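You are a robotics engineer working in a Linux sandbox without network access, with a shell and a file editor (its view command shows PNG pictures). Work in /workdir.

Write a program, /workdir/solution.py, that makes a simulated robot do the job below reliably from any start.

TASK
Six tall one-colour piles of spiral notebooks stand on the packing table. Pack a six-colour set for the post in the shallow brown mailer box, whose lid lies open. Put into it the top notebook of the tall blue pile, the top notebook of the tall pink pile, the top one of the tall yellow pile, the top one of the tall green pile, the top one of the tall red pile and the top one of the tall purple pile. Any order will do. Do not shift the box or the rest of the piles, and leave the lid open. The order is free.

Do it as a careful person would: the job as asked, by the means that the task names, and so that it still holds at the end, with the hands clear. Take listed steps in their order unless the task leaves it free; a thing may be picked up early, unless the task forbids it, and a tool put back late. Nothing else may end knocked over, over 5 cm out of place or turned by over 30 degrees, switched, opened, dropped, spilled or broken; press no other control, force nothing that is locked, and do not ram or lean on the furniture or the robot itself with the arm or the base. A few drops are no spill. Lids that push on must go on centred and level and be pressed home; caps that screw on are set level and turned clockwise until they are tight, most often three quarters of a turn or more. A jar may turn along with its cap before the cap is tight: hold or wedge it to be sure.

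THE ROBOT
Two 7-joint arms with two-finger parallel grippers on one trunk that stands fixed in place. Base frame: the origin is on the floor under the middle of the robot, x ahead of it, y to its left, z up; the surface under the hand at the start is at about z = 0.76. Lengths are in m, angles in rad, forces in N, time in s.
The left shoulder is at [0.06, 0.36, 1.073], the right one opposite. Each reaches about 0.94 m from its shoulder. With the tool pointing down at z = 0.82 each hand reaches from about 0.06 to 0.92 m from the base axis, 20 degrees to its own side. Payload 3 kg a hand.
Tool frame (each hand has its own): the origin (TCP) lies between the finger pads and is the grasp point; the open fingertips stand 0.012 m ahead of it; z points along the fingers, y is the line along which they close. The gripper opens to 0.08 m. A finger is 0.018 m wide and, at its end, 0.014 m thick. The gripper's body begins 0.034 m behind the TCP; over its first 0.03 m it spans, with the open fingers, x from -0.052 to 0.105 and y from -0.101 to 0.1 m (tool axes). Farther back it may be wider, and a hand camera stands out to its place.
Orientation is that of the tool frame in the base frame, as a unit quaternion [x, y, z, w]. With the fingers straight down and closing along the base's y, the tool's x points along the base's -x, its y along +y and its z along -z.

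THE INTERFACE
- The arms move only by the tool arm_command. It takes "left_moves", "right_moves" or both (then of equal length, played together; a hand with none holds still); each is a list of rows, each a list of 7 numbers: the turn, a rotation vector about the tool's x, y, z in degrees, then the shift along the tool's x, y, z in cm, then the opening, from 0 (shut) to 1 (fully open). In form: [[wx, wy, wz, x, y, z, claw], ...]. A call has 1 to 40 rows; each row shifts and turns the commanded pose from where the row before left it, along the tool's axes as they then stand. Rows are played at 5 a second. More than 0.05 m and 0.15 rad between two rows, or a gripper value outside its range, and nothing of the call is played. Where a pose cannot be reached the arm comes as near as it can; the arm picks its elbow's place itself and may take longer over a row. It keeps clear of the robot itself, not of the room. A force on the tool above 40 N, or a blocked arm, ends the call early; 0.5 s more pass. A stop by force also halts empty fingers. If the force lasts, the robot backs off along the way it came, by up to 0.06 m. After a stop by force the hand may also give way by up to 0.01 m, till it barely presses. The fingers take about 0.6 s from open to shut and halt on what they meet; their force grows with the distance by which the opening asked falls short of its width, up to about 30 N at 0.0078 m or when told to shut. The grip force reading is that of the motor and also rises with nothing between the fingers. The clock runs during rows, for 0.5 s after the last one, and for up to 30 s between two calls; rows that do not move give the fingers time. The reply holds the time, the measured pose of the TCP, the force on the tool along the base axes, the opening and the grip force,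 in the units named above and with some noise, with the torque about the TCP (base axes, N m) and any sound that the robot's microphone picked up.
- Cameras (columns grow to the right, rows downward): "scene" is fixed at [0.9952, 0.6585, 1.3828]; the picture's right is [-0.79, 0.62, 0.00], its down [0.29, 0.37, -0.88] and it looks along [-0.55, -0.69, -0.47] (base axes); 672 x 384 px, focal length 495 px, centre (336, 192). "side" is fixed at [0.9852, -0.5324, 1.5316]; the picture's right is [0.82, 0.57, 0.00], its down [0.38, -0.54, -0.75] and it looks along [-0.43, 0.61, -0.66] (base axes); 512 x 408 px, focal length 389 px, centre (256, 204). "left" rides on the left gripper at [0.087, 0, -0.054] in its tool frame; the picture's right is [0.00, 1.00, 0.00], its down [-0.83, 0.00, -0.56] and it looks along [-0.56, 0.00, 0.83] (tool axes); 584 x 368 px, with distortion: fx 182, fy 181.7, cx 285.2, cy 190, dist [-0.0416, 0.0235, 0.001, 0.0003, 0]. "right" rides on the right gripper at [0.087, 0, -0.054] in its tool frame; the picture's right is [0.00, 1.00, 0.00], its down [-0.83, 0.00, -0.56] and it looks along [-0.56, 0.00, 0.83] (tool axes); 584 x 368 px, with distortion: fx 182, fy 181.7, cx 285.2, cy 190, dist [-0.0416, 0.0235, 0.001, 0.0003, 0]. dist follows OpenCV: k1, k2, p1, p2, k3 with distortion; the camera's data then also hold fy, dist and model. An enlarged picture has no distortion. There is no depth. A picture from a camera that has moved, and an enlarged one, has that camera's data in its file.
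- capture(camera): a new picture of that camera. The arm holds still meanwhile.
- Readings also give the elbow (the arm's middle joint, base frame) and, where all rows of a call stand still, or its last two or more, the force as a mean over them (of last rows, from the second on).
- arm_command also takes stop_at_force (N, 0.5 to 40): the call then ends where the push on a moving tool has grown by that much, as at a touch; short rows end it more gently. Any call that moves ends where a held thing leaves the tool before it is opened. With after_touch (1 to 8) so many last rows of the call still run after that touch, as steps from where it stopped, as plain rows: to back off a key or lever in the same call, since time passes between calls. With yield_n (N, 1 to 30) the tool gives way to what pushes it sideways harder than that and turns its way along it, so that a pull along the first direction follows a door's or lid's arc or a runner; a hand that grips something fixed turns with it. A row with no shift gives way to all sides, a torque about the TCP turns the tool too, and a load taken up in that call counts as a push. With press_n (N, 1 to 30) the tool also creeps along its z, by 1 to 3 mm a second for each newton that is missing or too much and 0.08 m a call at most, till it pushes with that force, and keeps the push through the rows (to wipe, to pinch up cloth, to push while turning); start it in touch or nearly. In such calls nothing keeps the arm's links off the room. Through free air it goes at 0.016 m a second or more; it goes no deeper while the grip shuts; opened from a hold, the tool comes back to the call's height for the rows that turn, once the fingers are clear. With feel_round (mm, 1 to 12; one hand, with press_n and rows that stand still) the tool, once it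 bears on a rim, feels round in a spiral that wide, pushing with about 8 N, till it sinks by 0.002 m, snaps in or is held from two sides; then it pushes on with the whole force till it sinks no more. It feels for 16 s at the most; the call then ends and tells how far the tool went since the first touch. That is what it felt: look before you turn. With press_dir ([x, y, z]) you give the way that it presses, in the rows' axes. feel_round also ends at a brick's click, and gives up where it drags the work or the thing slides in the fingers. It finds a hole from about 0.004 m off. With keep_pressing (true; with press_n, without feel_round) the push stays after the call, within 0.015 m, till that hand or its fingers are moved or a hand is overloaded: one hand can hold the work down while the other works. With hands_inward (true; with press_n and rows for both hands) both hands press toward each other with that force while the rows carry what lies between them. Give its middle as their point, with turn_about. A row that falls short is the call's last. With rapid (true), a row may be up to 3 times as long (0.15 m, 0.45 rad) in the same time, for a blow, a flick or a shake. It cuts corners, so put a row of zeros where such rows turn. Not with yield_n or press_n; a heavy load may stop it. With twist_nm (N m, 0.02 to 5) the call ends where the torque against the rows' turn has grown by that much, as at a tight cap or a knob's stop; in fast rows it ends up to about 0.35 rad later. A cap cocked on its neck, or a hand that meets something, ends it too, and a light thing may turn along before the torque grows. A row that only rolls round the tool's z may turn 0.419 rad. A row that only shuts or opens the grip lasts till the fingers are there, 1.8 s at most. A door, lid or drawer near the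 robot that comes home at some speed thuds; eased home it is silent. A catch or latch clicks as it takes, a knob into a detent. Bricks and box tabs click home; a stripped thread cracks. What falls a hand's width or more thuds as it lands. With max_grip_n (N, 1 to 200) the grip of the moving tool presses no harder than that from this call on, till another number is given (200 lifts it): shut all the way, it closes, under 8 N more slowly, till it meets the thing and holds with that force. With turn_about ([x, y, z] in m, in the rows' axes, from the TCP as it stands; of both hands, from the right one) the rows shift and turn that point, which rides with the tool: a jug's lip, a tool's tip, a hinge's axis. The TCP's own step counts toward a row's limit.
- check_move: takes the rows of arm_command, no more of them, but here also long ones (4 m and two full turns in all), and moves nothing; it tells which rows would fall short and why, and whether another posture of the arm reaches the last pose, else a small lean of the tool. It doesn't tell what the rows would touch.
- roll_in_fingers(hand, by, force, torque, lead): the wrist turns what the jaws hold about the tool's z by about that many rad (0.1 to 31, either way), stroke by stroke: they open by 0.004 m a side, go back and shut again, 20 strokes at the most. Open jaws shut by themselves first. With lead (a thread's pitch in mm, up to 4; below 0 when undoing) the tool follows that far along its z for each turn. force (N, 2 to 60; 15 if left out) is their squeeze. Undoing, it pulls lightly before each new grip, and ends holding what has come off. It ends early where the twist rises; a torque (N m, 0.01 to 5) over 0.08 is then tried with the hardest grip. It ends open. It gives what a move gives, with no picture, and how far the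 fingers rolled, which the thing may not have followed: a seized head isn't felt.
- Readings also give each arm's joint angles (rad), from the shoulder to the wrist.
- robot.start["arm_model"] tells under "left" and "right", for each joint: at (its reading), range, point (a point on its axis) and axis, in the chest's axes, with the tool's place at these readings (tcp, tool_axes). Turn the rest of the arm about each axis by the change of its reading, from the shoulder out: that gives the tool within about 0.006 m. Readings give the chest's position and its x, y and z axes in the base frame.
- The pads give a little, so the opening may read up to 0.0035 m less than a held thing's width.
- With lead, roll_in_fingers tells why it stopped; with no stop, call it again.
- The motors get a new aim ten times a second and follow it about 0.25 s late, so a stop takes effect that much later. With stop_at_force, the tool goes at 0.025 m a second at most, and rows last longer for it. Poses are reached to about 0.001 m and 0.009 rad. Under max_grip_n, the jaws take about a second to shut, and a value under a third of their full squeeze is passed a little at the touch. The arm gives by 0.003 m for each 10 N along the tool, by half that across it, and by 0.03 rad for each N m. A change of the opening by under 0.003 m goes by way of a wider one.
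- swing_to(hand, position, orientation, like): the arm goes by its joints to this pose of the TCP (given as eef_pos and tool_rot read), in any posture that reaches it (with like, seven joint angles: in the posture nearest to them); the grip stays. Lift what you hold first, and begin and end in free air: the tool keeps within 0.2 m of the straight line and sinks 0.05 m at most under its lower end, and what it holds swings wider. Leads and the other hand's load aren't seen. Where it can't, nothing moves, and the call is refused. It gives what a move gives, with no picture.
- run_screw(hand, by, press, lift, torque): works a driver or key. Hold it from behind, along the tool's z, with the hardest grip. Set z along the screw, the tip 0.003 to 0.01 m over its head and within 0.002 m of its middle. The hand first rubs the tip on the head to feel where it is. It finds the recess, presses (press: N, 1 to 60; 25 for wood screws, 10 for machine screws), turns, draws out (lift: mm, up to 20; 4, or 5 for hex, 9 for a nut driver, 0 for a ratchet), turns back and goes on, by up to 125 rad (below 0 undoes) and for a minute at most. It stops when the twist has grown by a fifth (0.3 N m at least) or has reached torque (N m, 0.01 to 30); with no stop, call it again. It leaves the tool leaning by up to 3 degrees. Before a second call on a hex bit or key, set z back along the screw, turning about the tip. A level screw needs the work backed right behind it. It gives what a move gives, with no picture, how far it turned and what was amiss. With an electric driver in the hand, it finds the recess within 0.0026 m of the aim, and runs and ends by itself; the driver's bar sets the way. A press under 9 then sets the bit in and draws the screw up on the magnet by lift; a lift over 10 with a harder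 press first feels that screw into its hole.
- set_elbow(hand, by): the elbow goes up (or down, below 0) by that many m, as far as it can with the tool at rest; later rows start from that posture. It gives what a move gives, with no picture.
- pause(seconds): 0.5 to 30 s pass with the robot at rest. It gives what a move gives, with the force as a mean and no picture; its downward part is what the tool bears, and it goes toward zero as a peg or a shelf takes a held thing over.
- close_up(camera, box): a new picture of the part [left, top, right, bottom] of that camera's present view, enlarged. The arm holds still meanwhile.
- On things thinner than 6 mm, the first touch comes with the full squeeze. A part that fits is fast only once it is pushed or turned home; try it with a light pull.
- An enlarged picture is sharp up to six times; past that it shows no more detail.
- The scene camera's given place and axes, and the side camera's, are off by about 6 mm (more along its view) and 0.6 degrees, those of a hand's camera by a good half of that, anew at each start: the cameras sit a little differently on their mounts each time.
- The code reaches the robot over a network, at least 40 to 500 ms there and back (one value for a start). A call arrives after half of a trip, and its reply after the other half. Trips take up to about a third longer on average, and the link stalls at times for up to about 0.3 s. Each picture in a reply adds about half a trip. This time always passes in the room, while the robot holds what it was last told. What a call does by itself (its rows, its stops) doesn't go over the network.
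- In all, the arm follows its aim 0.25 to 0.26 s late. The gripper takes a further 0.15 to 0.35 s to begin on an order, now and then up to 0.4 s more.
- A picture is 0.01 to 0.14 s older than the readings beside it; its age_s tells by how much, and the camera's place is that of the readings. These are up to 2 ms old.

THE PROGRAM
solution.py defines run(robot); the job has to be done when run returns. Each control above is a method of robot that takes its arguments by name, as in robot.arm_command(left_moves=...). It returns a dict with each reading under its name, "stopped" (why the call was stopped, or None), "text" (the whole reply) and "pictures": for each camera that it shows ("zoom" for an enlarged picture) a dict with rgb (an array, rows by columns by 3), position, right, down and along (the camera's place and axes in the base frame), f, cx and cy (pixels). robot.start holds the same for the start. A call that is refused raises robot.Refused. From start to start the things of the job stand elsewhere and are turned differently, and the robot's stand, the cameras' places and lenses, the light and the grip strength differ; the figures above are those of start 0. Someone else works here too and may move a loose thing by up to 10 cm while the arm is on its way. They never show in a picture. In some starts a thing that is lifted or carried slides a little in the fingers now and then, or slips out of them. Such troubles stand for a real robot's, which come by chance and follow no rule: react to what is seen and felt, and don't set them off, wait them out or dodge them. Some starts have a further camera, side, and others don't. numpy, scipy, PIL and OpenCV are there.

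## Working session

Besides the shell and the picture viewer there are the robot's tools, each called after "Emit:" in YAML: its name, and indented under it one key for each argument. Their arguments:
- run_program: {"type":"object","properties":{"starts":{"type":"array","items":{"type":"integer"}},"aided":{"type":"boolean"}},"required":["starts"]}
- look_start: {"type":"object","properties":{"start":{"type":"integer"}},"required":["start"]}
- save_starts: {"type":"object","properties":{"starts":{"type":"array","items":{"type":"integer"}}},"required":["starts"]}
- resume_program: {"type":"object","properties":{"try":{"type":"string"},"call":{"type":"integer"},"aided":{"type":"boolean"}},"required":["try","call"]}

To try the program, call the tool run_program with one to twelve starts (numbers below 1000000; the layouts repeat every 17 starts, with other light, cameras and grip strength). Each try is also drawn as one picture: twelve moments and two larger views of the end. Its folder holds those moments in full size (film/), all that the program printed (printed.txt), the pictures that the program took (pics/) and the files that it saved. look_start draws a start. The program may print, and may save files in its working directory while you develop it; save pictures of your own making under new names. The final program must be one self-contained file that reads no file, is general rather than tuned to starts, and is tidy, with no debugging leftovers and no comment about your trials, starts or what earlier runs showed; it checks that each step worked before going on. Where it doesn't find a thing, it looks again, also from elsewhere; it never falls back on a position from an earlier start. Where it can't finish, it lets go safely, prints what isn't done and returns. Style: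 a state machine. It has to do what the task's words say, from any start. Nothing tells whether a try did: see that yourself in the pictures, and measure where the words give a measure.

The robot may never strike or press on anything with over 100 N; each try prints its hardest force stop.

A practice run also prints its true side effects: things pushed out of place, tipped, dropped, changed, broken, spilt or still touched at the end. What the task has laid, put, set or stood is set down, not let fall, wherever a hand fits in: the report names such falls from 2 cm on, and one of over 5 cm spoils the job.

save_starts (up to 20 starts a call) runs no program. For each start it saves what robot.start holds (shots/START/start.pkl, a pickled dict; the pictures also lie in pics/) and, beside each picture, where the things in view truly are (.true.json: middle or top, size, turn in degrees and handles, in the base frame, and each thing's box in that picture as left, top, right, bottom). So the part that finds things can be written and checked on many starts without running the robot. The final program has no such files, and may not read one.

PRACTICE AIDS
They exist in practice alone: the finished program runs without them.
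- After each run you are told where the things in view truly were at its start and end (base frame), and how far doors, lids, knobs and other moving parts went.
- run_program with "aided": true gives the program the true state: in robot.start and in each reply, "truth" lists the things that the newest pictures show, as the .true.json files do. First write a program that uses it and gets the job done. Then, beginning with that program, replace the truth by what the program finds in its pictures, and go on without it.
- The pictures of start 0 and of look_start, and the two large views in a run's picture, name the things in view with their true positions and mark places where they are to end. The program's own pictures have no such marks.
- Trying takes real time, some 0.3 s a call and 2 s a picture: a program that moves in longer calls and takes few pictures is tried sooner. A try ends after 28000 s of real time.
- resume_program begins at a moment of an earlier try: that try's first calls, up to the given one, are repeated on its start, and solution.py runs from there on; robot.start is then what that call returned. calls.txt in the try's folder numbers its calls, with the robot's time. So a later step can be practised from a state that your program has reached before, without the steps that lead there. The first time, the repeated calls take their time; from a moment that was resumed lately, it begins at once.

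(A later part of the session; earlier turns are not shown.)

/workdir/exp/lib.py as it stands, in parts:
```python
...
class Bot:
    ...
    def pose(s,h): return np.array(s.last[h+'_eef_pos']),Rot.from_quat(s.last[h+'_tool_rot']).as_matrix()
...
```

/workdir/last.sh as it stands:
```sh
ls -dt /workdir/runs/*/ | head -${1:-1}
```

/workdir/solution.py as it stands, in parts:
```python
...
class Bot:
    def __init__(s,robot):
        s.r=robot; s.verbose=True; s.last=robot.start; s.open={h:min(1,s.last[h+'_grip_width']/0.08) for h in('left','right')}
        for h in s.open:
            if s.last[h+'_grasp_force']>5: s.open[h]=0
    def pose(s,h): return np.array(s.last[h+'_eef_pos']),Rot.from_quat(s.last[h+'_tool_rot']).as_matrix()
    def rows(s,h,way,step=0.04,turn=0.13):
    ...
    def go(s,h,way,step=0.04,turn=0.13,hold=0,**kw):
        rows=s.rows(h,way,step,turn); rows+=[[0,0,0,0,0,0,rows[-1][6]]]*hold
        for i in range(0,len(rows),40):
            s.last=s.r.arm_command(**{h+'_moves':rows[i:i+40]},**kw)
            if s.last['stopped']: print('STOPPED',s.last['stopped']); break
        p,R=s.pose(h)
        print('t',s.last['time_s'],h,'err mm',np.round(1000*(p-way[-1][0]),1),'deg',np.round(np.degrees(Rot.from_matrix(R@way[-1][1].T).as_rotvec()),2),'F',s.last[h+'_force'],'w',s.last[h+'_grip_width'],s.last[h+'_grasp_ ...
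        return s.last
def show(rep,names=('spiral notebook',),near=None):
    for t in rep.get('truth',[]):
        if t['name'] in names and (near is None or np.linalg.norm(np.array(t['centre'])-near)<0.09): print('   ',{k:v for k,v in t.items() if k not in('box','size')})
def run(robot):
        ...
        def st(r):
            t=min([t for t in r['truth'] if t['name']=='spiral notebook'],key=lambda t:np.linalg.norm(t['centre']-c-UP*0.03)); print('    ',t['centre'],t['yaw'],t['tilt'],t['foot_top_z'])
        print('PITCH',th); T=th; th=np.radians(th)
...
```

View /workdir/v/m.png

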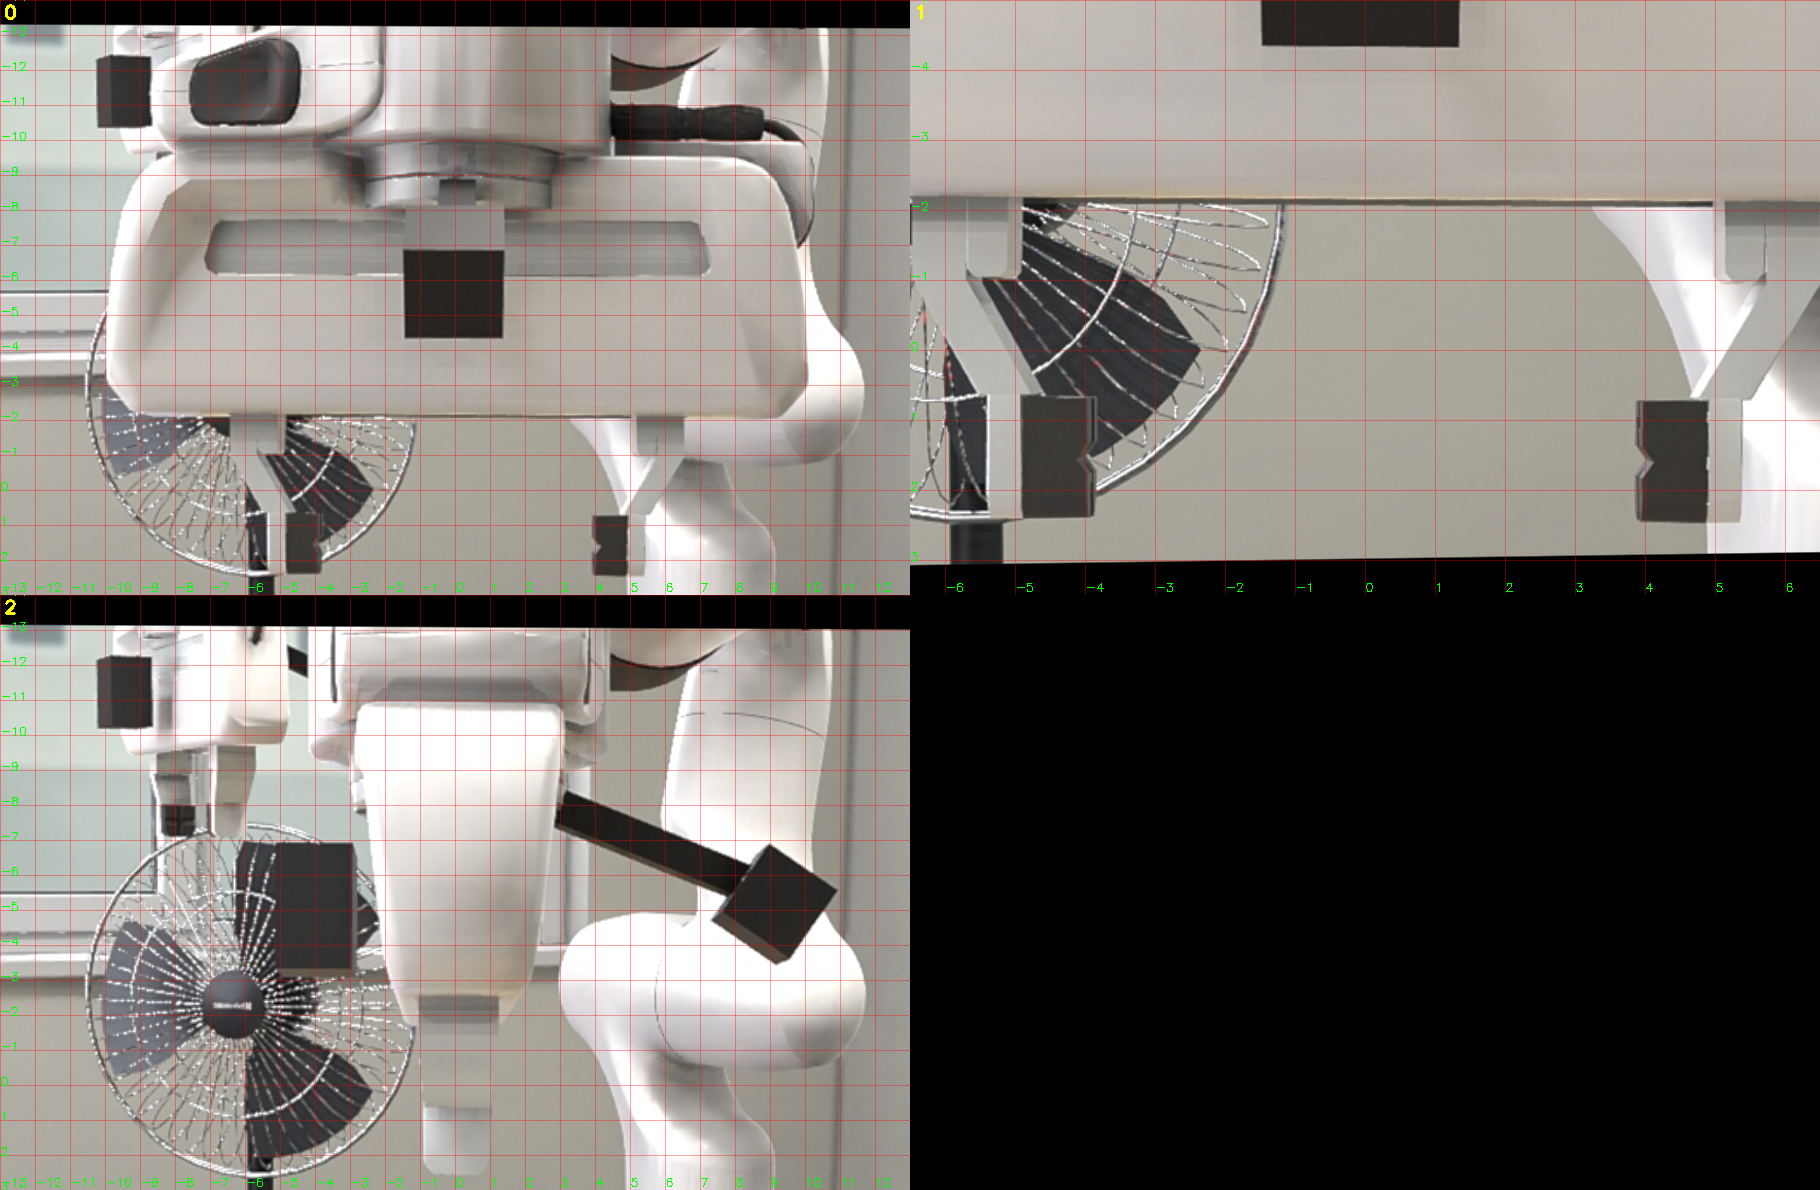

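```bash
cd /workdir && mkdir -p src && cat > src/10_geometry.py <<'E'
import itertools

import cv2
import numpy as np
from scipy.optimize import least_squares
from scipy.spatial.transform import Rotation

UP = np.array([0.0, 0.0, 1.0])
HANDS = ("left", "right")


def unit(v):
    return np.asarray(v, float) / np.linalg.norm(v)


def level(angle):
    """The horizontal unit vector with this heading."""
    return np.array([np.cos(angle), np.sin(angle), 0.0])


def turn(rotvec):
    return cv2.Rodrigues(np.asarray(rotvec, float))[0]


def turn_of(matrix):
    return Rotation.from_matrix(matrix).as_rotvec()


def pitched(heading, pitch, side):
    """Tool axes with the fingers along the heading, pitched down, one over the other.

    side is +1 with the hand camera on the left of the heading and -1 on its right.
    """
    z = level(heading) * np.cos(pitch) - UP * np.sin(pitch)
    x = side * level(heading + np.pi / 2)
    return np.column_stack([x, np.cross(z, x), z])


class Kinematics:
    """One arm's joints; every method works on a whole batch of postures at once."""

    def __init__(self, model, chest_position, chest_axes):
        chest = np.array(chest_axes).T
        self.zero = np.array(model["at"])
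        self.low, self.high = np.array(model["range"]).T
        self.points = np.array(model["point"] + [model["tcp"]]) @ chest.T + chest_position
        self.axes = np.array([unit(a) for a in model["axis"]]) @ chest.T
        self.tool = chest @ np.array(model["tool_axes"]).T
        self.cross = np.array([np.cross(np.eye(3), a) for a in self.axes])
        self.shoulder = self.points[0]

    def forward(self, q):
        """The joints' points with the TCP last, the joints' axes and the tool's axes."""
        change = np.atleast_2d(q) - self.zero
        frame = np.tile(np.eye(3), (len(change), 1, 1))
        points, axes = [np.tile(self.points[0], (len(change), 1))], []
        for j, k in enumerate(self.cross):
            axes.append(frame @ self.axes[j])
            angle = change[:, j, None, None]
            frame = frame @ (np.eye(3) + np.sin(angle) * k + (1 - np.cos(angle)) * (k @ k))
            points.append(points[-1] + frame @ (self.points[j + 1] - self.points[j]))
        return np.stack(points, 1), np.stack(axes, 1), frame @ self.tool

    @staticmethod
    def jacobian(points, axes):
        """Rows: shift of the TCP, then its turn as the shift at the end of a 0.3 m lever."""
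        shift = np.cross(axes, points[:, 7:] - points[:, :7])
        return np.concatenate([shift, 0.3 * axes], 2).transpose(0, 2, 1)

    def solve(self, q, position, axes, rounds):
        """From each posture, the nearest one that has this tool pose, and whether it does."""
        q = np.array(q, float, ndmin=2)
        for _ in range(rounds + 1):
            points, joint_axes, tool = self.forward(q)
            miss = np.hstack([position - points[:, 7], 0.3 * turn_of(axes @ tool.transpose(0, 2, 1))])
            size = np.linalg.norm(miss, axis=1)
            if size.max() < 2e-4:
                break
            jac = self.jacobian(points, joint_axes)
            normal = jac @ jac.transpose(0, 2, 1) + (1e-5 + 0.3 * size**2)[:, None, None] * np.eye(6)
            step = jac.transpose(0, 2, 1) @ np.linalg.solve(normal, miss[..., None])
            q = np.clip(q + step[..., 0], self.low, self.high)
        return q, size < 1.5e-3

    def postures(self, position, axes):
        """A spread of the postures that have this tool pose."""
        seeds = np.random.default_rng(0).uniform(self.low, self.high, (160, 7))
        seeds[:, :3] *= 0.5
        q, reached = self.solve(seeds, position, axes, 50)
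        q = q[reached]
        return q[np.unique(np.round(q / 0.15), axis=0, return_index=True)[1]]
E
cat > kin1.py <<'E'
exec(open('src/10_geometry.py').read())
import pickle,time
np.set_printoptions(precision=2,suppress=True,linewidth=200)
s=pickle.load(open('shots/2/start.pkl','rb'))
K={h:Kinematics(s['arm_model'][h],s['chest position'],s['chest axes']) for h in HANDS}
P,A,T=K['right'].forward([-0.25, 0.257, 0.393, 2.21, -2.784, 0.473, 1.211]); print(P[0,-1]*1000,Rotation.from_matrix(T[0]).as_quat()*1000)
for x,y,th in ((0.69,-0.32,45),(0.69,-0.06,45),(0.89,-0.06,45),(0.89,-0.275,45)):
  for side in (-1,):
    t=time.time();k=K['right'];q=k.postures(np.array([x,y,0.93]),pitched(0,np.radians(th),side))
    P,A,T=k.forward(q); sv=np.linalg.svd(k.jacobian(P,A),compute_uv=False)[:,-1]
    m=np.minimum(q-k.low,k.high-q).min(1)
    print(x,y,th,side,len(q),time.time()-t)
    ok=np.where((P[:,3,2]>1.05))[0]
    ok=ok[np.lexsort((P[ok,3,1],q[ok,5]>0))]
    for i in ok[::max(1,len(ok)//12)]: print('   ',q[i],'elbow',P[i,3],'wrist',P[i,4],'sv %.3f m %.2f'%(sv[i],m[i]))
E
python3 kin1.py
```

```text
[ 672.38 -272.89  955.07] [ 598.61 -595.34  380.06 -377.88]
0.69 -0.32 45 -1 65 0.04605293273925781
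    [-0.56  0.59  0.88  2.19  0.99 -0.57 -2.66] elbow [ 0.28 -0.42  1.31] wrist [ 0.51 -0.24  1.05] sv 0.055 m 0.01
    [-0.1   0.4   0.07  1.95 -2.44 -0.01  0.82] elbow [ 0.26 -0.37  1.33] wrist [ 0.59 -0.38  1.12] sv 0.037 m 0.42
    [-0.17  0.42  0.38  2.3   0.61 -0.42 -2.12] elbow [ 0.26 -0.36  1.33] wrist [ 0.49 -0.27  1.02] sv 0.050 m 0.16
    [-0.06  0.4   0.24  2.32  0.48 -0.4  -1.97] elbow [ 0.26 -0.35  1.33] wrist [ 0.49 -0.29  1.02] sv 0.052 m 0.18
    [ 0.09  0.39  0.04  2.34  0.28 -0.38 -1.75] elbow [ 0.26 -0.34  1.33] wrist [ 0.48 -0.3   1.02] sv 0.055 m 0.19
    [ 0.31  0.4  -0.25  2.35 -0.05 -0.38 -1.41] elbow [ 0.25 -0.32  1.33] wrist [ 0.48 -0.33  1.01] sv 0.059 m 0.20
    [ 0.36  0.43 -0.25  1.88  2.86 -0.07  2.02] elbow [ 0.26 -0.31  1.33] wrist [ 0.6  -0.28  1.13] sv 0.046 m 0.00
    [ 0.63  0.48 -0.71  2.3  -0.6  -0.41 -0.81] elbow [ 0.25 -0.28  1.32] wrist [ 0.5  -0.38  1.03] sv 0.059 m 0.16
    [ 1.86 -1.18 -1.75  2.2  -2.16  0.81 -0.27] elbow [ 0.22 -0.62  1.18] wrist [ 0.53 -0.4   1.06] sv 0.123 m 0.54
    [-0.97  0.62  0.98  2.11 -2.08  0.33  0.11] elbow [ 0.24 -0.5   1.3 ] wrist [ 0.55 -0.41  1.08] sv 0.071 m 0.79
    [-0.54  0.43  0.51  2.04 -2.17  0.12  0.41] elbow [ 0.25 -0.43  1.33] wrist [ 0.57 -0.4   1.1 ] sv 0.046 m 0.69
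    [-0.14  0.4   0.11  1.96 -2.39  0.    0.76] elbow [ 0.26 -0.38  1.33] wrist [ 0.59 -0.38  1.12] sv 0.037 m 0.47
    [ 1.05  0.61 -0.9   2.07  2.12  0.19 -3.2 ] elbow [ 0.23 -0.2   1.3 ] wrist [ 0.55 -0.23  1.08] sv 0.057 m 0.45
0.69 -0.06 45 -1 65 0.044272422790527344
    [ 0.59  0.72  0.12  1.58  1.85 -0.55 -3.  ] elbow [ 0.28 -0.2   1.26] wrist [0.53 0.03 1.07] sv 0.042 m 0.03
    [ 1.09  0.62 -0.77  1.98 -0.93 -0.03 -0.07] elbow [ 0.22 -0.18  1.3 ] wrist [ 0.54 -0.15  1.07] sv 0.051 m 0.55
    [ 1.2   0.67 -0.84  2.05 -0.42 -0.08 -0.49] elbow [ 0.2  -0.16  1.29] wrist [ 0.51 -0.14  1.05] sv 0.082 m 0.49
    [ 1.25  0.7  -0.81  2.07  0.14 -0.09 -0.98] elbow [ 0.19 -0.14  1.28] wrist [ 0.49 -0.11  1.02] sv 0.097 m 0.48
    [ 1.19  0.94 -1.04  1.49 -2.35 -0.42  1.63] elbow [ 0.23 -0.13  1.23] wrist [ 0.61 -0.05  1.14] sv 0.067 m 0.16
    [-0.68  1.46  1.51  1.99 -2.28  1.31 -0.12] elbow [ 0.36 -0.49  1.1 ] wrist [ 0.54 -0.15  1.07] sv 0.168 m 0.27
    [-0.36  0.7   0.92  1.92 -1.83  0.69  0.19] elbow [ 0.31 -0.38  1.28] wrist [ 0.56 -0.15  1.09] sv 0.109 m 1.02
    [-0.17  0.59  0.67  1.91 -1.74  0.55  0.22] elbow [ 0.29 -0.35  1.3 ] wrist [ 0.56 -0.15  1.09] sv 0.094 m 1.12
    [ 0.06  0.52  0.4   1.9  -1.65  0.43  0.25] elbow [ 0.28 -0.31  1.31] wrist [ 0.56 -0.15  1.09] sv 0.080 m 1.00
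    [ 0.38  0.48  0.03  1.9  -1.54  0.29  0.25] elbow [ 0.26 -0.28  1.31] wrist [ 0.56 -0.15  1.09] sv 0.064 m 0.87
    [ 0.67  0.5  -0.31  1.91 -1.41  0.17  0.22] elbow [ 0.25 -0.24  1.31] wrist [ 0.56 -0.15  1.09] sv 0.051 m 0.75
    [ 0.9   0.55 -0.57  1.93 -1.23  0.07  0.15] elbow [ 0.23 -0.21  1.31] wrist [ 0.55 -0.15  1.09] sv 0.043 m 0.64
    [ 1.45  0.91 -0.95  1.92  1.28  0.09 -1.88] elbow [ 0.16 -0.09  1.23] wrist [ 0.48 -0.03  1.02] sv 0.051 m 0.67
0.89 -0.06 45 -1 43 0.04353070259094238
    [-0.23  1.49  1.37  1.04 -2.07  0.95 -0.52] elbow [ 0.39 -0.35  1.08] wrist [ 0.71 -0.14  1.05] sv 0.085 m 0.24
    [-0.1   1.25  0.91  1.01 -1.65  0.72 -0.45] elbow [ 0.38 -0.33  1.13] wrist [ 0.72 -0.14  1.05] sv 0.079 m 0.48
    [ 0.01  1.14  0.63  1.02 -1.39  0.6  -0.46] elbow [ 0.37 -0.31  1.14] wrist [ 0.72 -0.14  1.05] sv 0.076 m 0.59
    [ 0.13  1.08  0.37  1.03 -1.14  0.5  -0.5 ] elbow [ 0.37 -0.29  1.16] wrist [ 0.71 -0.14  1.05] sv 0.074 m 0.65
    [ 0.22  1.05  0.2   1.05 -0.96  0.43 -0.55] elbow [ 0.36 -0.27  1.16] wrist [ 0.71 -0.14  1.04] sv 0.073 m 0.68
    [ 0.37  1.03 -0.05  1.08 -0.66  0.35 -0.66] elbow [ 0.35 -0.25  1.16] wrist [ 0.71 -0.13  1.04] sv 0.075 m 0.70
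    [ 0.46  1.04 -0.19  1.1  -0.45  0.31 -0.76] elbow [ 0.35 -0.23  1.16] wrist [ 0.7  -0.12  1.03] sv 0.078 m 0.69
    [ 0.52  1.05 -0.28  1.11 -0.3   0.29 -0.85] elbow [ 0.34 -0.22  1.16] wrist [ 0.7  -0.12  1.03] sv 0.081 m 0.68
    [ 0.64  1.08 -0.45  1.12  0.03  0.28 -1.03] elbow [ 0.33 -0.2   1.16] wrist [ 0.69 -0.11  1.02] sv 0.085 m 0.65
    [-2.45 -1.11  2.61  1.12  0.2   0.29 -1.13] elbow [ 0.33 -0.19  1.15] wrist [ 0.69 -0.1   1.02] sv 0.085 m 0.25
    [ 0.72  1.13 -0.57  1.11  0.28  0.29 -1.18] elbow [ 0.33 -0.19  1.15] wrist [ 0.69 -0.09  1.02] sv 0.084 m 0.60
    [ 0.85  1.24 -0.82  1.07  0.74  0.37 -1.4 ] elbow [ 0.31 -0.16  1.12] wrist [ 0.68 -0.07  1.01] sv 0.077 m 0.49
    [ 0.87  1.26 -0.86  1.07  0.8   0.38 -1.43] elbow [ 0.31 -0.16  1.12] wrist [ 0.68 -0.07  1.01] sv 0.076 m 0.47
    [ 0.95  1.39 -1.1   1.03  1.14  0.49 -1.54] elbow [ 0.31 -0.15  1.09] wrist [ 0.68 -0.06  1.01] sv 0.075 m 0.34
0.89 -0.275 45 -1 43 0.043682098388671875
    [ 2.51 -1.24 -2.04  1.35 -1.8   0.63 -0.57] elbow [ 0.35 -0.48  1.14] wrist [ 0.71 -0.35  1.04] sv 0.097 m 0.35
    [-0.55  1.12  0.91  1.34 -1.65  0.51 -0.55] elbow [ 0.36 -0.46  1.17] wrist [ 0.71 -0.35  1.04] sv 0.087 m 0.61
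    [-0.39  0.99  0.63  1.35 -1.41  0.35 -0.56] elbow [ 0.36 -0.43  1.19] wrist [ 0.71 -0.35  1.04] sv 0.075 m 0.74
    [-0.27  0.92  0.43  1.36 -1.22  0.26 -0.6 ] elbow [ 0.36 -0.41  1.2 ] wrist [ 0.71 -0.35  1.04] sv 0.068 m 0.80
    [-0.15  0.88  0.25  1.39 -1.02  0.17 -0.69] elbow [ 0.35 -0.38  1.21] wrist [ 0.7  -0.34  1.04] sv 0.065 m 0.75
    [-0.06  0.87  0.14  1.41 -0.86  0.13 -0.77] elbow [ 0.35 -0.37  1.22] wrist [ 0.7  -0.34  1.03] sv 0.066 m 0.70
    [ 0.04  0.85  0.02  1.44 -0.62  0.08 -0.93] elbow [ 0.35 -0.35  1.22] wrist [ 0.69 -0.33  1.03] sv 0.071 m 0.65
    [ 0.15  0.85 -0.1   1.48 -0.28  0.04 -1.17] elbow [ 0.35 -0.32  1.22] wrist [ 0.69 -0.31  1.02] sv 0.082 m 0.62
    [ 0.21  0.85 -0.15  1.48 -0.07  0.03 -1.35] elbow [ 0.35 -0.31  1.22] wrist [ 0.68 -0.29  1.02] sv 0.088 m 0.61
    [ 0.32  0.87 -0.24  1.47  0.33  0.04 -1.65] elbow [ 0.34 -0.29  1.22] wrist [ 0.68 -0.27  1.01] sv 0.084 m 0.62
    [ 0.46  0.92 -0.4   1.42  0.77  0.1  -1.97] elbow [ 0.34 -0.26  1.2 ] wrist [ 0.69 -0.24  1.02] sv 0.071 m 0.68
    [ 0.57  0.97 -0.55  1.38  1.04  0.18 -2.12] elbow [ 0.34 -0.23  1.19] wrist [ 0.69 -0.23  1.02] sv 0.068 m 0.75
    [ 0.68  1.05 -0.73  1.36  1.26  0.27 -2.2 ] elbow [ 0.33 -0.21  1.18] wrist [ 0.69 -0.22  1.03] sv 0.071 m 0.68
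    [ 0.85  1.25 -1.08  1.34  1.62  0.49 -2.25] elbow [ 0.32 -0.17  1.13] wrist [ 0.7  -0.22  1.03] sv 0.086 m 0.47
```

```bash
cd /workdir && python3 - <<'E'
import pickle,numpy as np
def ray(i,u,v,off,cam='scene'):
    c=pickle.load(open(f'shots/{i}/start.pkl','rb'))['pictures'][cam]
    d=c['along']+c['right']*(u-c['cx'])/c['f']+c['down']*(v-c['cy'])/c['f']
    return c['position']-np.array([*off,0]),d/np.linalg.norm(d)
def tri(rs):
    A=sum(np.eye(3)-np.outer(d,d) for p,d in rs); b=sum((np.eye(3)-np.outer(d,d))@p for p,d in rs); return np.linalg.solve(A,b).round(3)
print('fan',tri([ray(1,625,117,(.15,-.05)),ray(2,359,114,(0,0)),ray(4,94,144,(.05,.05))]))
print('copybox near-right top corner',tri([ray(0,436,320,(0,0)),ray(11,328,159,(0,0)),ray(13,562,260,(.15,-.05))]))
print('carton flap corner',tri([ray(2,485,326,(0,0)),ray(0,62,84,(0,0)),ray(3,76,107,(.1,.1))]))
E
```

```text
fan [0.115 1.285 0.987]
copybox near-right top corner [0.602 0.35  0.937]
carton flap corner [ 0.797 -0.629  1.053]
```

```bash
cd /workdir && cat > exp/e3.py <<'E'
import pickle
np.set_printoptions(precision=3,suppress=True,linewidth=200)
RIDGE_Z=-0.005
HAND_SPHERES=np.array([[x,y,z,r] for x in(-0.012,0.012) for y in(-0.09,-0.045,0,0.045,0.09) for z,r in((-0.044,0.01),(-0.09,0.018))]+[[0.091,0,-0.063,0.018],[-0.035,0,-0.062,0.02]])
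ARM_RADII=np.array([0.09,0.08,0.08,0.065,0.06,0.06,0.065,0.06])
def arm_spheres(points,axes,tool):
    e,w,t,z=points[:,3],points[:,4],points[:,7],tool[:,:,2]
    return np.stack([e,(2*e+w)/3,(e+2*w)/3,w,w+0.06*axes[:,5],w-0.06*axes[:,5],t-0.21*z,t-0.13*z],1)
def clearance(c,r,blocks):
    out=np.full(len(c),1.0)
    for (mid,yaw,half,top) in blocks:
        d=c-mid; loc=np.stack([abs(d@level(yaw))-half[0],abs(d@level(yaw+np.pi/2))-half[1],c[...,2]-top],-1)
        out=np.minimum(out,(np.linalg.norm(np.maximum(loc,0),axis=-1)-r).min(1))
    return out
def between(a,b,step,swivel):
    rv=turn_of(a[1].T@b[1]); n=max(1,int(np.ceil(max(np.linalg.norm(b[0]-a[0])/step,np.linalg.norm(rv)/swivel)-1e-6)))
    return [(a[0]+(b[0]-a[0])*k/n,a[1]@turn(rv*k/n)) for k in range(1,n+1)]
class Arm:
    def __init__(s,robot,name):
        s.r=robot; s.name=name; st=robot.start; s.reply=st
        s.kin=Kinematics(st['arm_model'][name],st['chest position'],st['chest axes']); s.aim=s.pose; s.claw=1.0
    def read(s,k): return np.array(s.reply[s.name+'_'+k])
    @property
    def pose(s): return s.read('eef_pos'),Rotation.from_quat(s.read('tool_rot')).as_matrix()
    def log(s,what):
        p,R=s.pose
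        print('%6.1f'%s.reply['time_s'],s.name[0],what,'err',np.round(1000*(p-s.aim[0]),1),'%.2f'%np.degrees(np.linalg.norm(turn_of(R@s.aim[1].T))),'F',s.read('force'),'w',s.read('grip_width'),'q',s.read('joint angles').round(2),s.reply['stopped'] or '',[l for l in s.reply['text'].split('\n') if not l.startswith(('left','right','chest','time'))] or '')
    def move(s,way,step=0.03,swivel=0.1,rest=0,**kw):
        rows=[]
        for goal in way:
            for p,R in between(s.aim,goal,step,swivel):
                rows.append([*np.degrees(turn_of(s.aim[1].T@R)),*(100*s.aim[1].T@(p-s.aim[0])),s.claw]); s.aim=(p,R)
        rows=np.array(rows+[[0]*6+[s.claw]]*rest).tolist()
        for i in range(0,len(rows),40):
            s.reply=s.r.arm_command(**{s.name+'_moves':rows[i:i+40]},**kw)
            if s.reply['stopped']: s.log('move'); s.aim=s.pose; return False
        s.log('move'); return True
    def grip(s,w,n=1):
        rows=[[0]*6+[float(c)] for c in np.linspace(s.claw,w/0.08,n+1)[1:]]; s.claw=w/0.08
        s.reply=s.r.arm_command(**{s.name+'_moves':rows}); s.log('grip')
    def rate(s,way,blocks,other):
        q=q0=s.kin.postures(*way[0])
        if not len(q): return q,np.zeros(0)
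        cost=np.zeros(len(q)); ok=np.ones(len(q),bool)
        poses=[way[0]]+[p for a,b in zip(way,way[1:]) for p in between(a,b,0.04,0.2)]
        for pose in poses:
            q,reached=s.kin.solve(q,*pose,6); P,A,T=s.kin.forward(q)
            sv=np.linalg.svd(s.kin.jacobian(P,A),compute_uv=False)[:,-1]; m=np.minimum(q-s.kin.low,s.kin.high-q).min(1)
            c=arm_spheres(P,A,T); room=clearance(c,ARM_RADII,blocks)
            apart=np.linalg.norm(c[:,:,None]-other,axis=-1).min((1,2))-0.2
            ok&=reached&(room>0.005)&(apart>0)&(P[:,3,2]>1.08)
            cost=np.maximum(cost,0.1/(sv+0.003)+0.25/(m+0.05)+0.05/(np.maximum(room,0)+0.005)+0.05/(np.maximum(apart,0)+0.02))
        cost=cost+0.3*np.linalg.norm(q0-s.read('joint angles'),axis=1)
        order=[i for i in np.argsort(cost) if ok[i]]
        return q0[order],cost[order]
    def swing(s,pose,qs):
        for q in qs[:8]:
            try:
                s.reply=s.r.swing_to(hand=s.name,position=pose[0].tolist(),orientation=Rotation.from_matrix(pose[1]).as_quat().tolist(),like=q.tolist())
            except s.r.Refused as e:
                print('refused',q,e); continue
            s.aim=pose; s.log('swing dq %.2f'%abs(q-s.read('joint angles')).max()); return True
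        raise RuntimeError('no swing')
    def body(s):
        P,A,T=s.kin.forward(s.read('joint angles'))
        sh=s.kin.shoulder
        return np.vstack([arm_spheres(P,A,T)[0],P[0,7]-0.04*T[0,:,2],sh,(sh+P[0,3])/2,sh-0.15*UP,sh-0.3*UP])
CAM=np.array([0.087,0,-0.054]); CAMR=np.array([[0,1,0],[-0.826,0,-0.5636],[-0.5636,0,0.826]]).T
def look_pose(eye,at,heading):
    along=unit(np.subtract(at,eye)); right=unit(np.cross(level(heading),along)); 
    R=Rotation.from_matrix(np.column_stack([right,np.cross(along,right),along])@CAMR.T).as_matrix()
    return np.array(eye)-R@CAM,R
def ridge_pose(ridge,heading,pitch,side,w=0.08):
    R=pitched(heading,pitch,side)
    return ridge+side*R[:,1]*(w/2-0.0005)-R[:,2]*RIDGE_Z,R
def run(robot):
    arms={h:Arm(robot,h) for h in HANDS}; oth={'left':arms['right'],'right':arms['left']}
    rec=[]
    def snap(arm,tag,pts=None):
        if pts is None: r=robot.capture(camera=arm.name); pic=r['pictures'][arm.name]
        else:
            p,R=arm.pose; d=(np.array(pts)-p-R@CAM)@R@CAMR; uv=d[:,:2]/d[:,2:]*182+[287,187]
            lo=np.clip(uv.min(0)-8,0,[560,340]); hi=np.clip(uv.max(0)+8,lo+20,[584,368])
            r=robot.close_up(camera=arm.name,box=[int(v) for v in(*lo,*hi)]); pic=r['pictures']['zoom']
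        rec.append((tag,arm.name,arm.pose,{k:v for k,v in pic.items()},r['truth'])); return r['truth']
    def nearest(truth,name,p): return min([t for t in truth if t['name']==name],key=lambda t:np.linalg.norm(np.array(t['centre'])-p),default=None)
    def st(arm,p):
        t=nearest(arm.reply['truth'],'spiral notebook',p); print('            book',t and (t['centre'],t['yaw'],t['tilt'],t['foot_top_z']))
    truth=robot.start['truth']; box=nearest(truth,'mailer box',0)
    nb=[t for t in truth if t['name']=='spiral notebook']
    tops=sorted([t for t in nb if not any(abs(o['centre'][1]-t['centre'][1])<0.05 and o['centre'][2]>t['centre'][2] for o in nb)],key=lambda t:t['centre'][1])
    def blocks():
        c=np.array(box['centre']); y=np.radians(box['yaw'])
        return [(c,y,(9,9),0.76),(c,y,(0.13,0.09),0.824),(c-0.2*level(y),y,(0.07,0.09),0.85),(c-0.36*level(y),y,(0.1,0.14),0.885),(np.zeros(3),0,(0.03,0.03),2)]+[(np.array(t['centre'])+[0.012,0,0],0,(0.075,0.055),t['centre'][2]+0.006) for t in tops]
    def goto(arm,way):
        qs,c=arm.rate(way,blocks(),oth[arm.name].body()); print('   cost',c[:1],len(c)); arm.swing(way[0],qs)
    def park(arm):
        sg=1 if arm.name=='left' else -1
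        goto(arm,[look_pose([0.33,sg*0.6,1.32],[0.5,sg*0.4,0.76],-sg*0.3)])
    try:
        park(arms['left'])
        for arm in (arms['right'],arms['left']):
            sg=1 if arm.name=='left' else -1
            for eye,at,hd in (([0.36,0.2,1.33],[0.52,0.14,0.76],0),([0.55,0.3,1.24],[0.68,0.05,0.8],-1.2),([0.62,-0.02,1.22],[0.72,0.15,0.8],1.0),([0.68,0.15,1.2],[0.68,0.12,0.8],0),([0.5,0.15,1.13],[0.78,0.1,0.85],0)):
                m=np.array([1,sg,1]); goto(arm,[look_pose(eye*m,at*m,hd*sg)]); tr=snap(arm,'survey'); box=nearest(tr,'mailer box',0) or box
            if sg<0: park(arm)
        print(box)
        last='left'; heights={1:0,-1:0}
        order=[0,1,2,5,4,3] if box['centre'][1]<0 else [5,4,3,0,1,2]
        for n,i in enumerate(order):
            t=tops[i]; c=np.array(t['centre']); arm=arms['right' if i<3 else 'left']
            print('=== book',i,c)
            if last!=arm.name: park(arms[last])
            last=arm.name; hd=level(0); th=np.radians(48)
            far=c+hd*0.0625-UP*0.004+[0,0.003,0]; L=0.125-0.0045
            def pickway(side):
                arc=lambda a:ridge_pose(far+L*(-hd*np.cos(a)+UP*np.sin(a)),0,th,side)
                p,R=arc(0); a0=th-np.radians(17)
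                top=arc(a0)[0]
                return [(p-hd*0.08+UP*0.13,R),(p-hd*0.02+UP*0.07,R),(p-hd*0.035+UP*0.005,R),(p-hd*0.025-UP*0.005,R),(p-UP*0.005,R)]+[arc(a) for a in np.linspace(0,a0,7)]+[(top+UP*0.03,R),(top-hd*0.1+UP*0.13,R)]
            tp=np.radians(57)
            def placeway(side,slot,sign,end):
                c=np.array(box['centre']); y=np.radians(box['yaw']); head=y+sign*np.pi/2; h=level(head)
                foot=c+level(y)*slot*0.058+h*(0.087-0.013); foot[2]=0.763+heights[slot]
                def arc(a,pitch,w=0.08,L=0.118): return ridge_pose(foot+L*(-h*np.cos(a)+UP*np.sin(a)),head,pitch,side,w)
                p,R=arc(tp,tp,0.009)
                low=0.828-(0.029*np.sin(end)-0.055*np.cos(end)); a1=np.arcsin(max(low-foot[2],0.021)/0.118)
                hi=p.copy(); hi[2]=1.13; v=hi-arm.kin.shoulder; v[2]=0; hi-=unit(v)*max(0,np.linalg.norm(v)-0.68)
                way=[(hi,R),(p+UP*0.1,R),(p+UP*0.015,R),(p,R)]+[arc(a,pp) for a,pp in zip(np.linspace(tp-np.radians(17.3),a1,7),np.linspace(tp,end,7))]
                e,E=way[-1]
                return way+[(e-h*0.018,E),(e-h*0.018+UP*0.06,E)],foot
            def options(sides):
                out=[]
                for side in sides:
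                  for slot in (1,-1):
                    if heights[slot]>heights[-slot]: continue
                    for sign in (1,-1):
                        for end in (90,80,70,60):
                            way,foot=placeway(side,slot,sign,np.radians(end)); qs,cs=arm.rate(way,blocks(),oth[arm.name].body())
                            if len(cs): out.append((round(cs[0]+(90-end)*0.2,2),side,slot,sign,end))
                            if len(cs) and cs[0]<5: break
                return sorted(out)
            pc={sd:arm.rate(pickway(sd),blocks(),oth[arm.name].body())[1] for sd in(1,-1)}
            op=options([sd for sd in pc if len(pc[sd])]); print({k:v[:1] for k,v in pc.items()},[tuple(map(float,o)) for o in op[:5]])
            side=min(op,key=lambda o:o[0]+pc[o[1]][0])[1]
            way=pickway(side); goto(arm,way)
            pts=[c+[a,b,0] for a in(-0.07,0.07) for b in(-0.05,0.05)]
            arm.move(way[1:2],rest=1); tr=snap(arm,'inspect%d'%i,pts); print('  now',nearest(tr,'spiral notebook',c+UP*0.01)['centre'])
            arm.move(way[2:3],rest=1); snap(arm,'inspect%d'%i,pts)
            arm.move(way[3:5],step=0.006,rest=1); arm.move(way[5:12],step=0.006); st(arm,c+UP*0.04)
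            arm.grip(0,1); st(arm,c+UP*0.05)
            arm.move(way[12:],step=0.02); snap(arm,'held%d'%i,[arm.aim[0]+arm.aim[1]@[a,b,cc] for a in(-0.045,0.05) for b in(-0.02,0.02) for cc in(-0.015,0.12)]); st(arm,arm.aim[0])
            _,_,slot,sign,end=options([side])[0]; way,foot=placeway(side,slot,sign,np.radians(end)); goto(arm,way)
            tr=snap(arm,'boxhigh'); b2=nearest(tr,'mailer box',0)
            if b2['centre']!=box['centre']:
                print('BOX MOVED',b2); box=b2; _,_,slot,sign,end=options([side])[0]; way,foot=placeway(side,slot,sign,np.radians(end)); goto(arm,way)
            arm.move(way[1:2]); tr=snap(arm,'boxlow'); print('  box',nearest(tr,'mailer box',0)['centre'],'foot',foot,end)
            t=nearest(tr,'spiral notebook',arm.aim[0]); print('  in hand',(t['centre']-arm.pose[0])@arm.pose[1])
            if arm.read('grip_width')<0.004: print('LOST'); arm.grip(0.08); arm.move(way[:1]); continue
            arm.move(way[2:3],step=0.02); st(arm,foot+UP*0.07)
            arm.move([(way[3][0]-UP*0.012,way[3][1])],step=0.0015,stop_at_force=2.0); st(arm,foot+UP*0.06)
            print('   touch dz',arm.pose[0]-way[3][0])
            arm.grip(0.04); arm.move([(arm.aim[0]+arm.aim[1][:,2]*0.005,arm.aim[1])]); arm.grip(0.08); st(arm,foot+UP*0.05)
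            arm.move(way[5:8],step=0.006); st(arm,foot+UP*0.05); arm.move(way[8:11],step=0.006); st(arm,arm.aim[0]+UP*0.03)
            arm.move(way[11:12],step=0.002); st(arm,arm.aim[0]+UP*0.03)
            arm.move([way[12],way[1]]); snap(arm,'placed%d'%i); arm.move(way[:1]); heights[slot]+=0.01
        c=np.array(box['centre']); goto(arm,[look_pose(c+[0,0,0.33]+unit((arm.kin.shoulder-c)*[1,1,0])*0.15,c,np.arctan2(*(c-arm.kin.shoulder)[1::-1]))]); snap(arm,'final',[c+[a,b,0] for a in(-.14,.14) for b in(-.14,.14)])
    finally:
        pickle.dump(rec,open('rec.pkl','wb')); print(' '*3000)
E
cat src/10_geometry.py exp/e3.py > solution.py
```

```text
(no output)
```

Emit:
run_program:
  starts: [2]
  aided: true

```text
start 2: the program crashed; ended at 11 s after 7 calls; force stops 0; side effects: none; picture: runs/004_start2/film.png
truly, at the start (base frame, m): spiral notebook middle [0.75, 0.302, 0.94], turned 90.0 degrees; mailer box middle [0.469, -0.205, 0.792], turned -67.0 degrees; spiral notebook middle [0.719, 0.172, 0.924], turned 90.0 degrees; spiral notebook middle [0.714, 0.062, 0.916], turned 90.0 degrees; spiral notebook middle [0.715, -0.275, 0.906], turned 90.0 degrees; spiral notebook middle [0.72, -0.172, 0.906], turned 90.0 degrees; spiral notebook middle [0.715, -0.058, 0.896], turned 90.0 degrees; far ear of the mailer box flap middle [0.405, 0.22, 0.877], turned to 0.0 degrees (shut 95.0, open 0.0); notebook cover middle [0.715, -0.27, 0.91], turned to -0.0 degrees (shut 0.0, open 185.0); notebook cover middle [0.719, 0.176, 0.928], turned to -0.0 degrees (shut 0.0, open 185.0); notebook cover middle [0.714, 0.067, 0.919], turned to -0.0 degrees (shut 0.0, open 185.0); notebook cover middle [0.741, -0.277, 0.9], turned to -0.0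 degrees (shut 0.0, open 185.0); notebook cover middle [0.744, 0.174, 0.917], turned to -0.0 degrees (shut 0.0, open 185.0); notebook cover middle [0.72, -0.167, 0.91], turned to -0.0 degrees (shut 0.0, open 185.0); spiral notebook middle [0.743, 0.169, 0.913], turned 86.0 degrees; spiral notebook middle [0.742, -0.281, 0.895], turned 100.0 degrees
truly, at the end (base frame, m): spiral notebook middle [0.75, 0.302, 0.94], turned 90.0 degrees; mailer box middle [0.469, -0.205, 0.792], turned -67.0 degrees; spiral notebook middle [0.719, 0.172, 0.924], turned 90.0 degrees; spiral notebook middle [0.714, 0.062, 0.916], turned 90.0 degrees; spiral notebook middle [0.715, -0.275, 0.906], turned 90.0 degrees; spiral notebook middle [0.72, -0.172, 0.906], turned 90.0 degrees; spiral notebook middle [0.715, -0.058, 0.896], turned 90.0 degrees; notebook cover middle [0.715, -0.054, 0.9], turned to -0.0 degrees (shut 0.0, open 185.0); notebook cover middle [0.714, 0.067, 0.919], turned to -0.0 degrees (shut 0.0, open 185.0); notebook cover middle [0.734, -0.051, 0.891], turned to -0.0 degrees (shut 0.0, open 185.0); spiral notebook middle [0.734, -0.046, 0.888], turned -89.0 degrees; notebook cover middle [0.72, -0.167, 0.91], turned to -0.0 degrees (shut 0.0, open 185.0); notebook cover middle [0.735, 0.067, 0.909], turned to -0.0 degrees (shut 0.0, open 185.0); spiral notebook middle [0.735, 0.062, 0.905], turned 91.0 degrees; notebook cover middle [0.737, -0.058, 0.882], turned to -0.0 degrees (shut 0.0, open 185.0); spiral notebook middle [0.737, -0.062, 0.878], turned 92.0 degrees
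truly, parts that move: far ear of the mailer box flap turns from 95 (shut) to 0 (open) degrees: 0 at the start, 0 to 0 on the way, 0 at the end; notebook cover turns from 0 (shut) to 185 (open) degrees: -0 at the start, -0 to -0 on the way, -0 at the end; notebook cover turns from 0 (shut) to 185 (open) degrees: -0 at the start, -0 to -0 on the way, -0 at the end; notebook cover turns from 0 (shut) to 185 (open) degrees: -0 at the start, -0 to -0 on the way, -0 at the end; notebook cover turns from 0 (shut) to 185 (open) degrees: -0 at the start, -0 to -0 on the way, -0 at the end; notebook cover turns from 0 (shut) to 185 (open) degrees: -0 at the start, -0 to -0 on the way, -0 at the end; notebook cover turns from 0 (shut) to 185 (open) degrees: -0 at the start, -0 to -0 on the way, -0 at the end; notebook cover turns from 0 (shut) to 185 (open) degrees: -0 at the start, -0 to -0 on the way, -0 at the end
                                                                                                                                                                                                                                                                                                                                                                                                                                                                                                                                                                                                                                                                                                                                                                                                                                                                                                                                                                                                                                                                                                                                                                                                                                                                                                                                                                                                                                                                                                                                      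                                                                                                                                                                                         
Traceback (most recent call last):
  File "solution.py", line 196, in run
    m=np.array([1,sg,1]); goto(arm,[look_pose(eye*m,at*m,hd*sg)]); tr=snap(arm,'survey'); box=nearest(tr,'mailer box',0) or box
                          ~~~~^^^^^^^^^^^^^^^^^^^^^^^^^^^^^^^^^^^
  File "solution.py", line 187, in goto
    qs,c=arm.rate(way,blocks(),oth[arm.name].body()); print('   cost',c[:1],len(c)); arm.swing(way[0],qs)
                                                                                     ~~~~~~~~~^^^^^^^^^^^
  File "solution.py", line 154, in swing
    raise RuntimeError('no swing')
RuntimeError: no swing
```

```bash
cd /workdir && d=$(sh last.sh); sed 's/ *$//' $d/printed.txt | head -20 | cut -c1-260
```

```text
   cost [1.615] 40
   2.5 l swing dq 0.03 err [ 0.   0.4 -0.2] 0.08 F [-0.7 -0.2  0.2] w 0.0798 q [-0.11 -0.31 -0.36  1.88 -0.09  1.89 -0.77]
   cost [1.381] 44
   4.0 r swing dq 0.02 err [0.2 0.2 0. ] 0.43 F [ 0.  -0.6 -0.4] w 0.08 q [ 0.15 -0.31  0.14  1.9   0.23  1.82  0.29]
   cost [1.669] 42
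   6.5 r swing dq 0.07 err [ 0.5  0.6 -0.1] 0.24 F [ 0.2  0.2 -0.2] w 0.08 q [ 0.21 -0.09  0.07  1.89 -0.07  1.3  -0.9 ]
   cost [2.582] 37
  10.4 r swing dq 0.04 err [ 0.6 -0.2  0.2] 0.20 F [ 0.2 -0.3 -0.2] w 0.08 q [ 0.48  0.43 -0.05  1.26  0.18  1.49  1.41]
   cost [] 0

Traceback (most recent call last):
  File "solution.py", line 196, in run
    m=np.array([1,sg,1]); goto(arm,[look_pose(eye*m,at*m,hd*sg)]); tr=snap(arm,'survey'); box=nearest(tr,'mailer box',0) or box
                          ~~~~^^^^^^^^^^^^^^^^^^^^^^^^^^^^^^^^^^^
  File "solution.py", line 187, in goto
    qs,c=arm.rate(way,blocks(),oth[arm.name].body()); print('   cost',c[:1],len(c)); arm.swing(way[0],qs)
```

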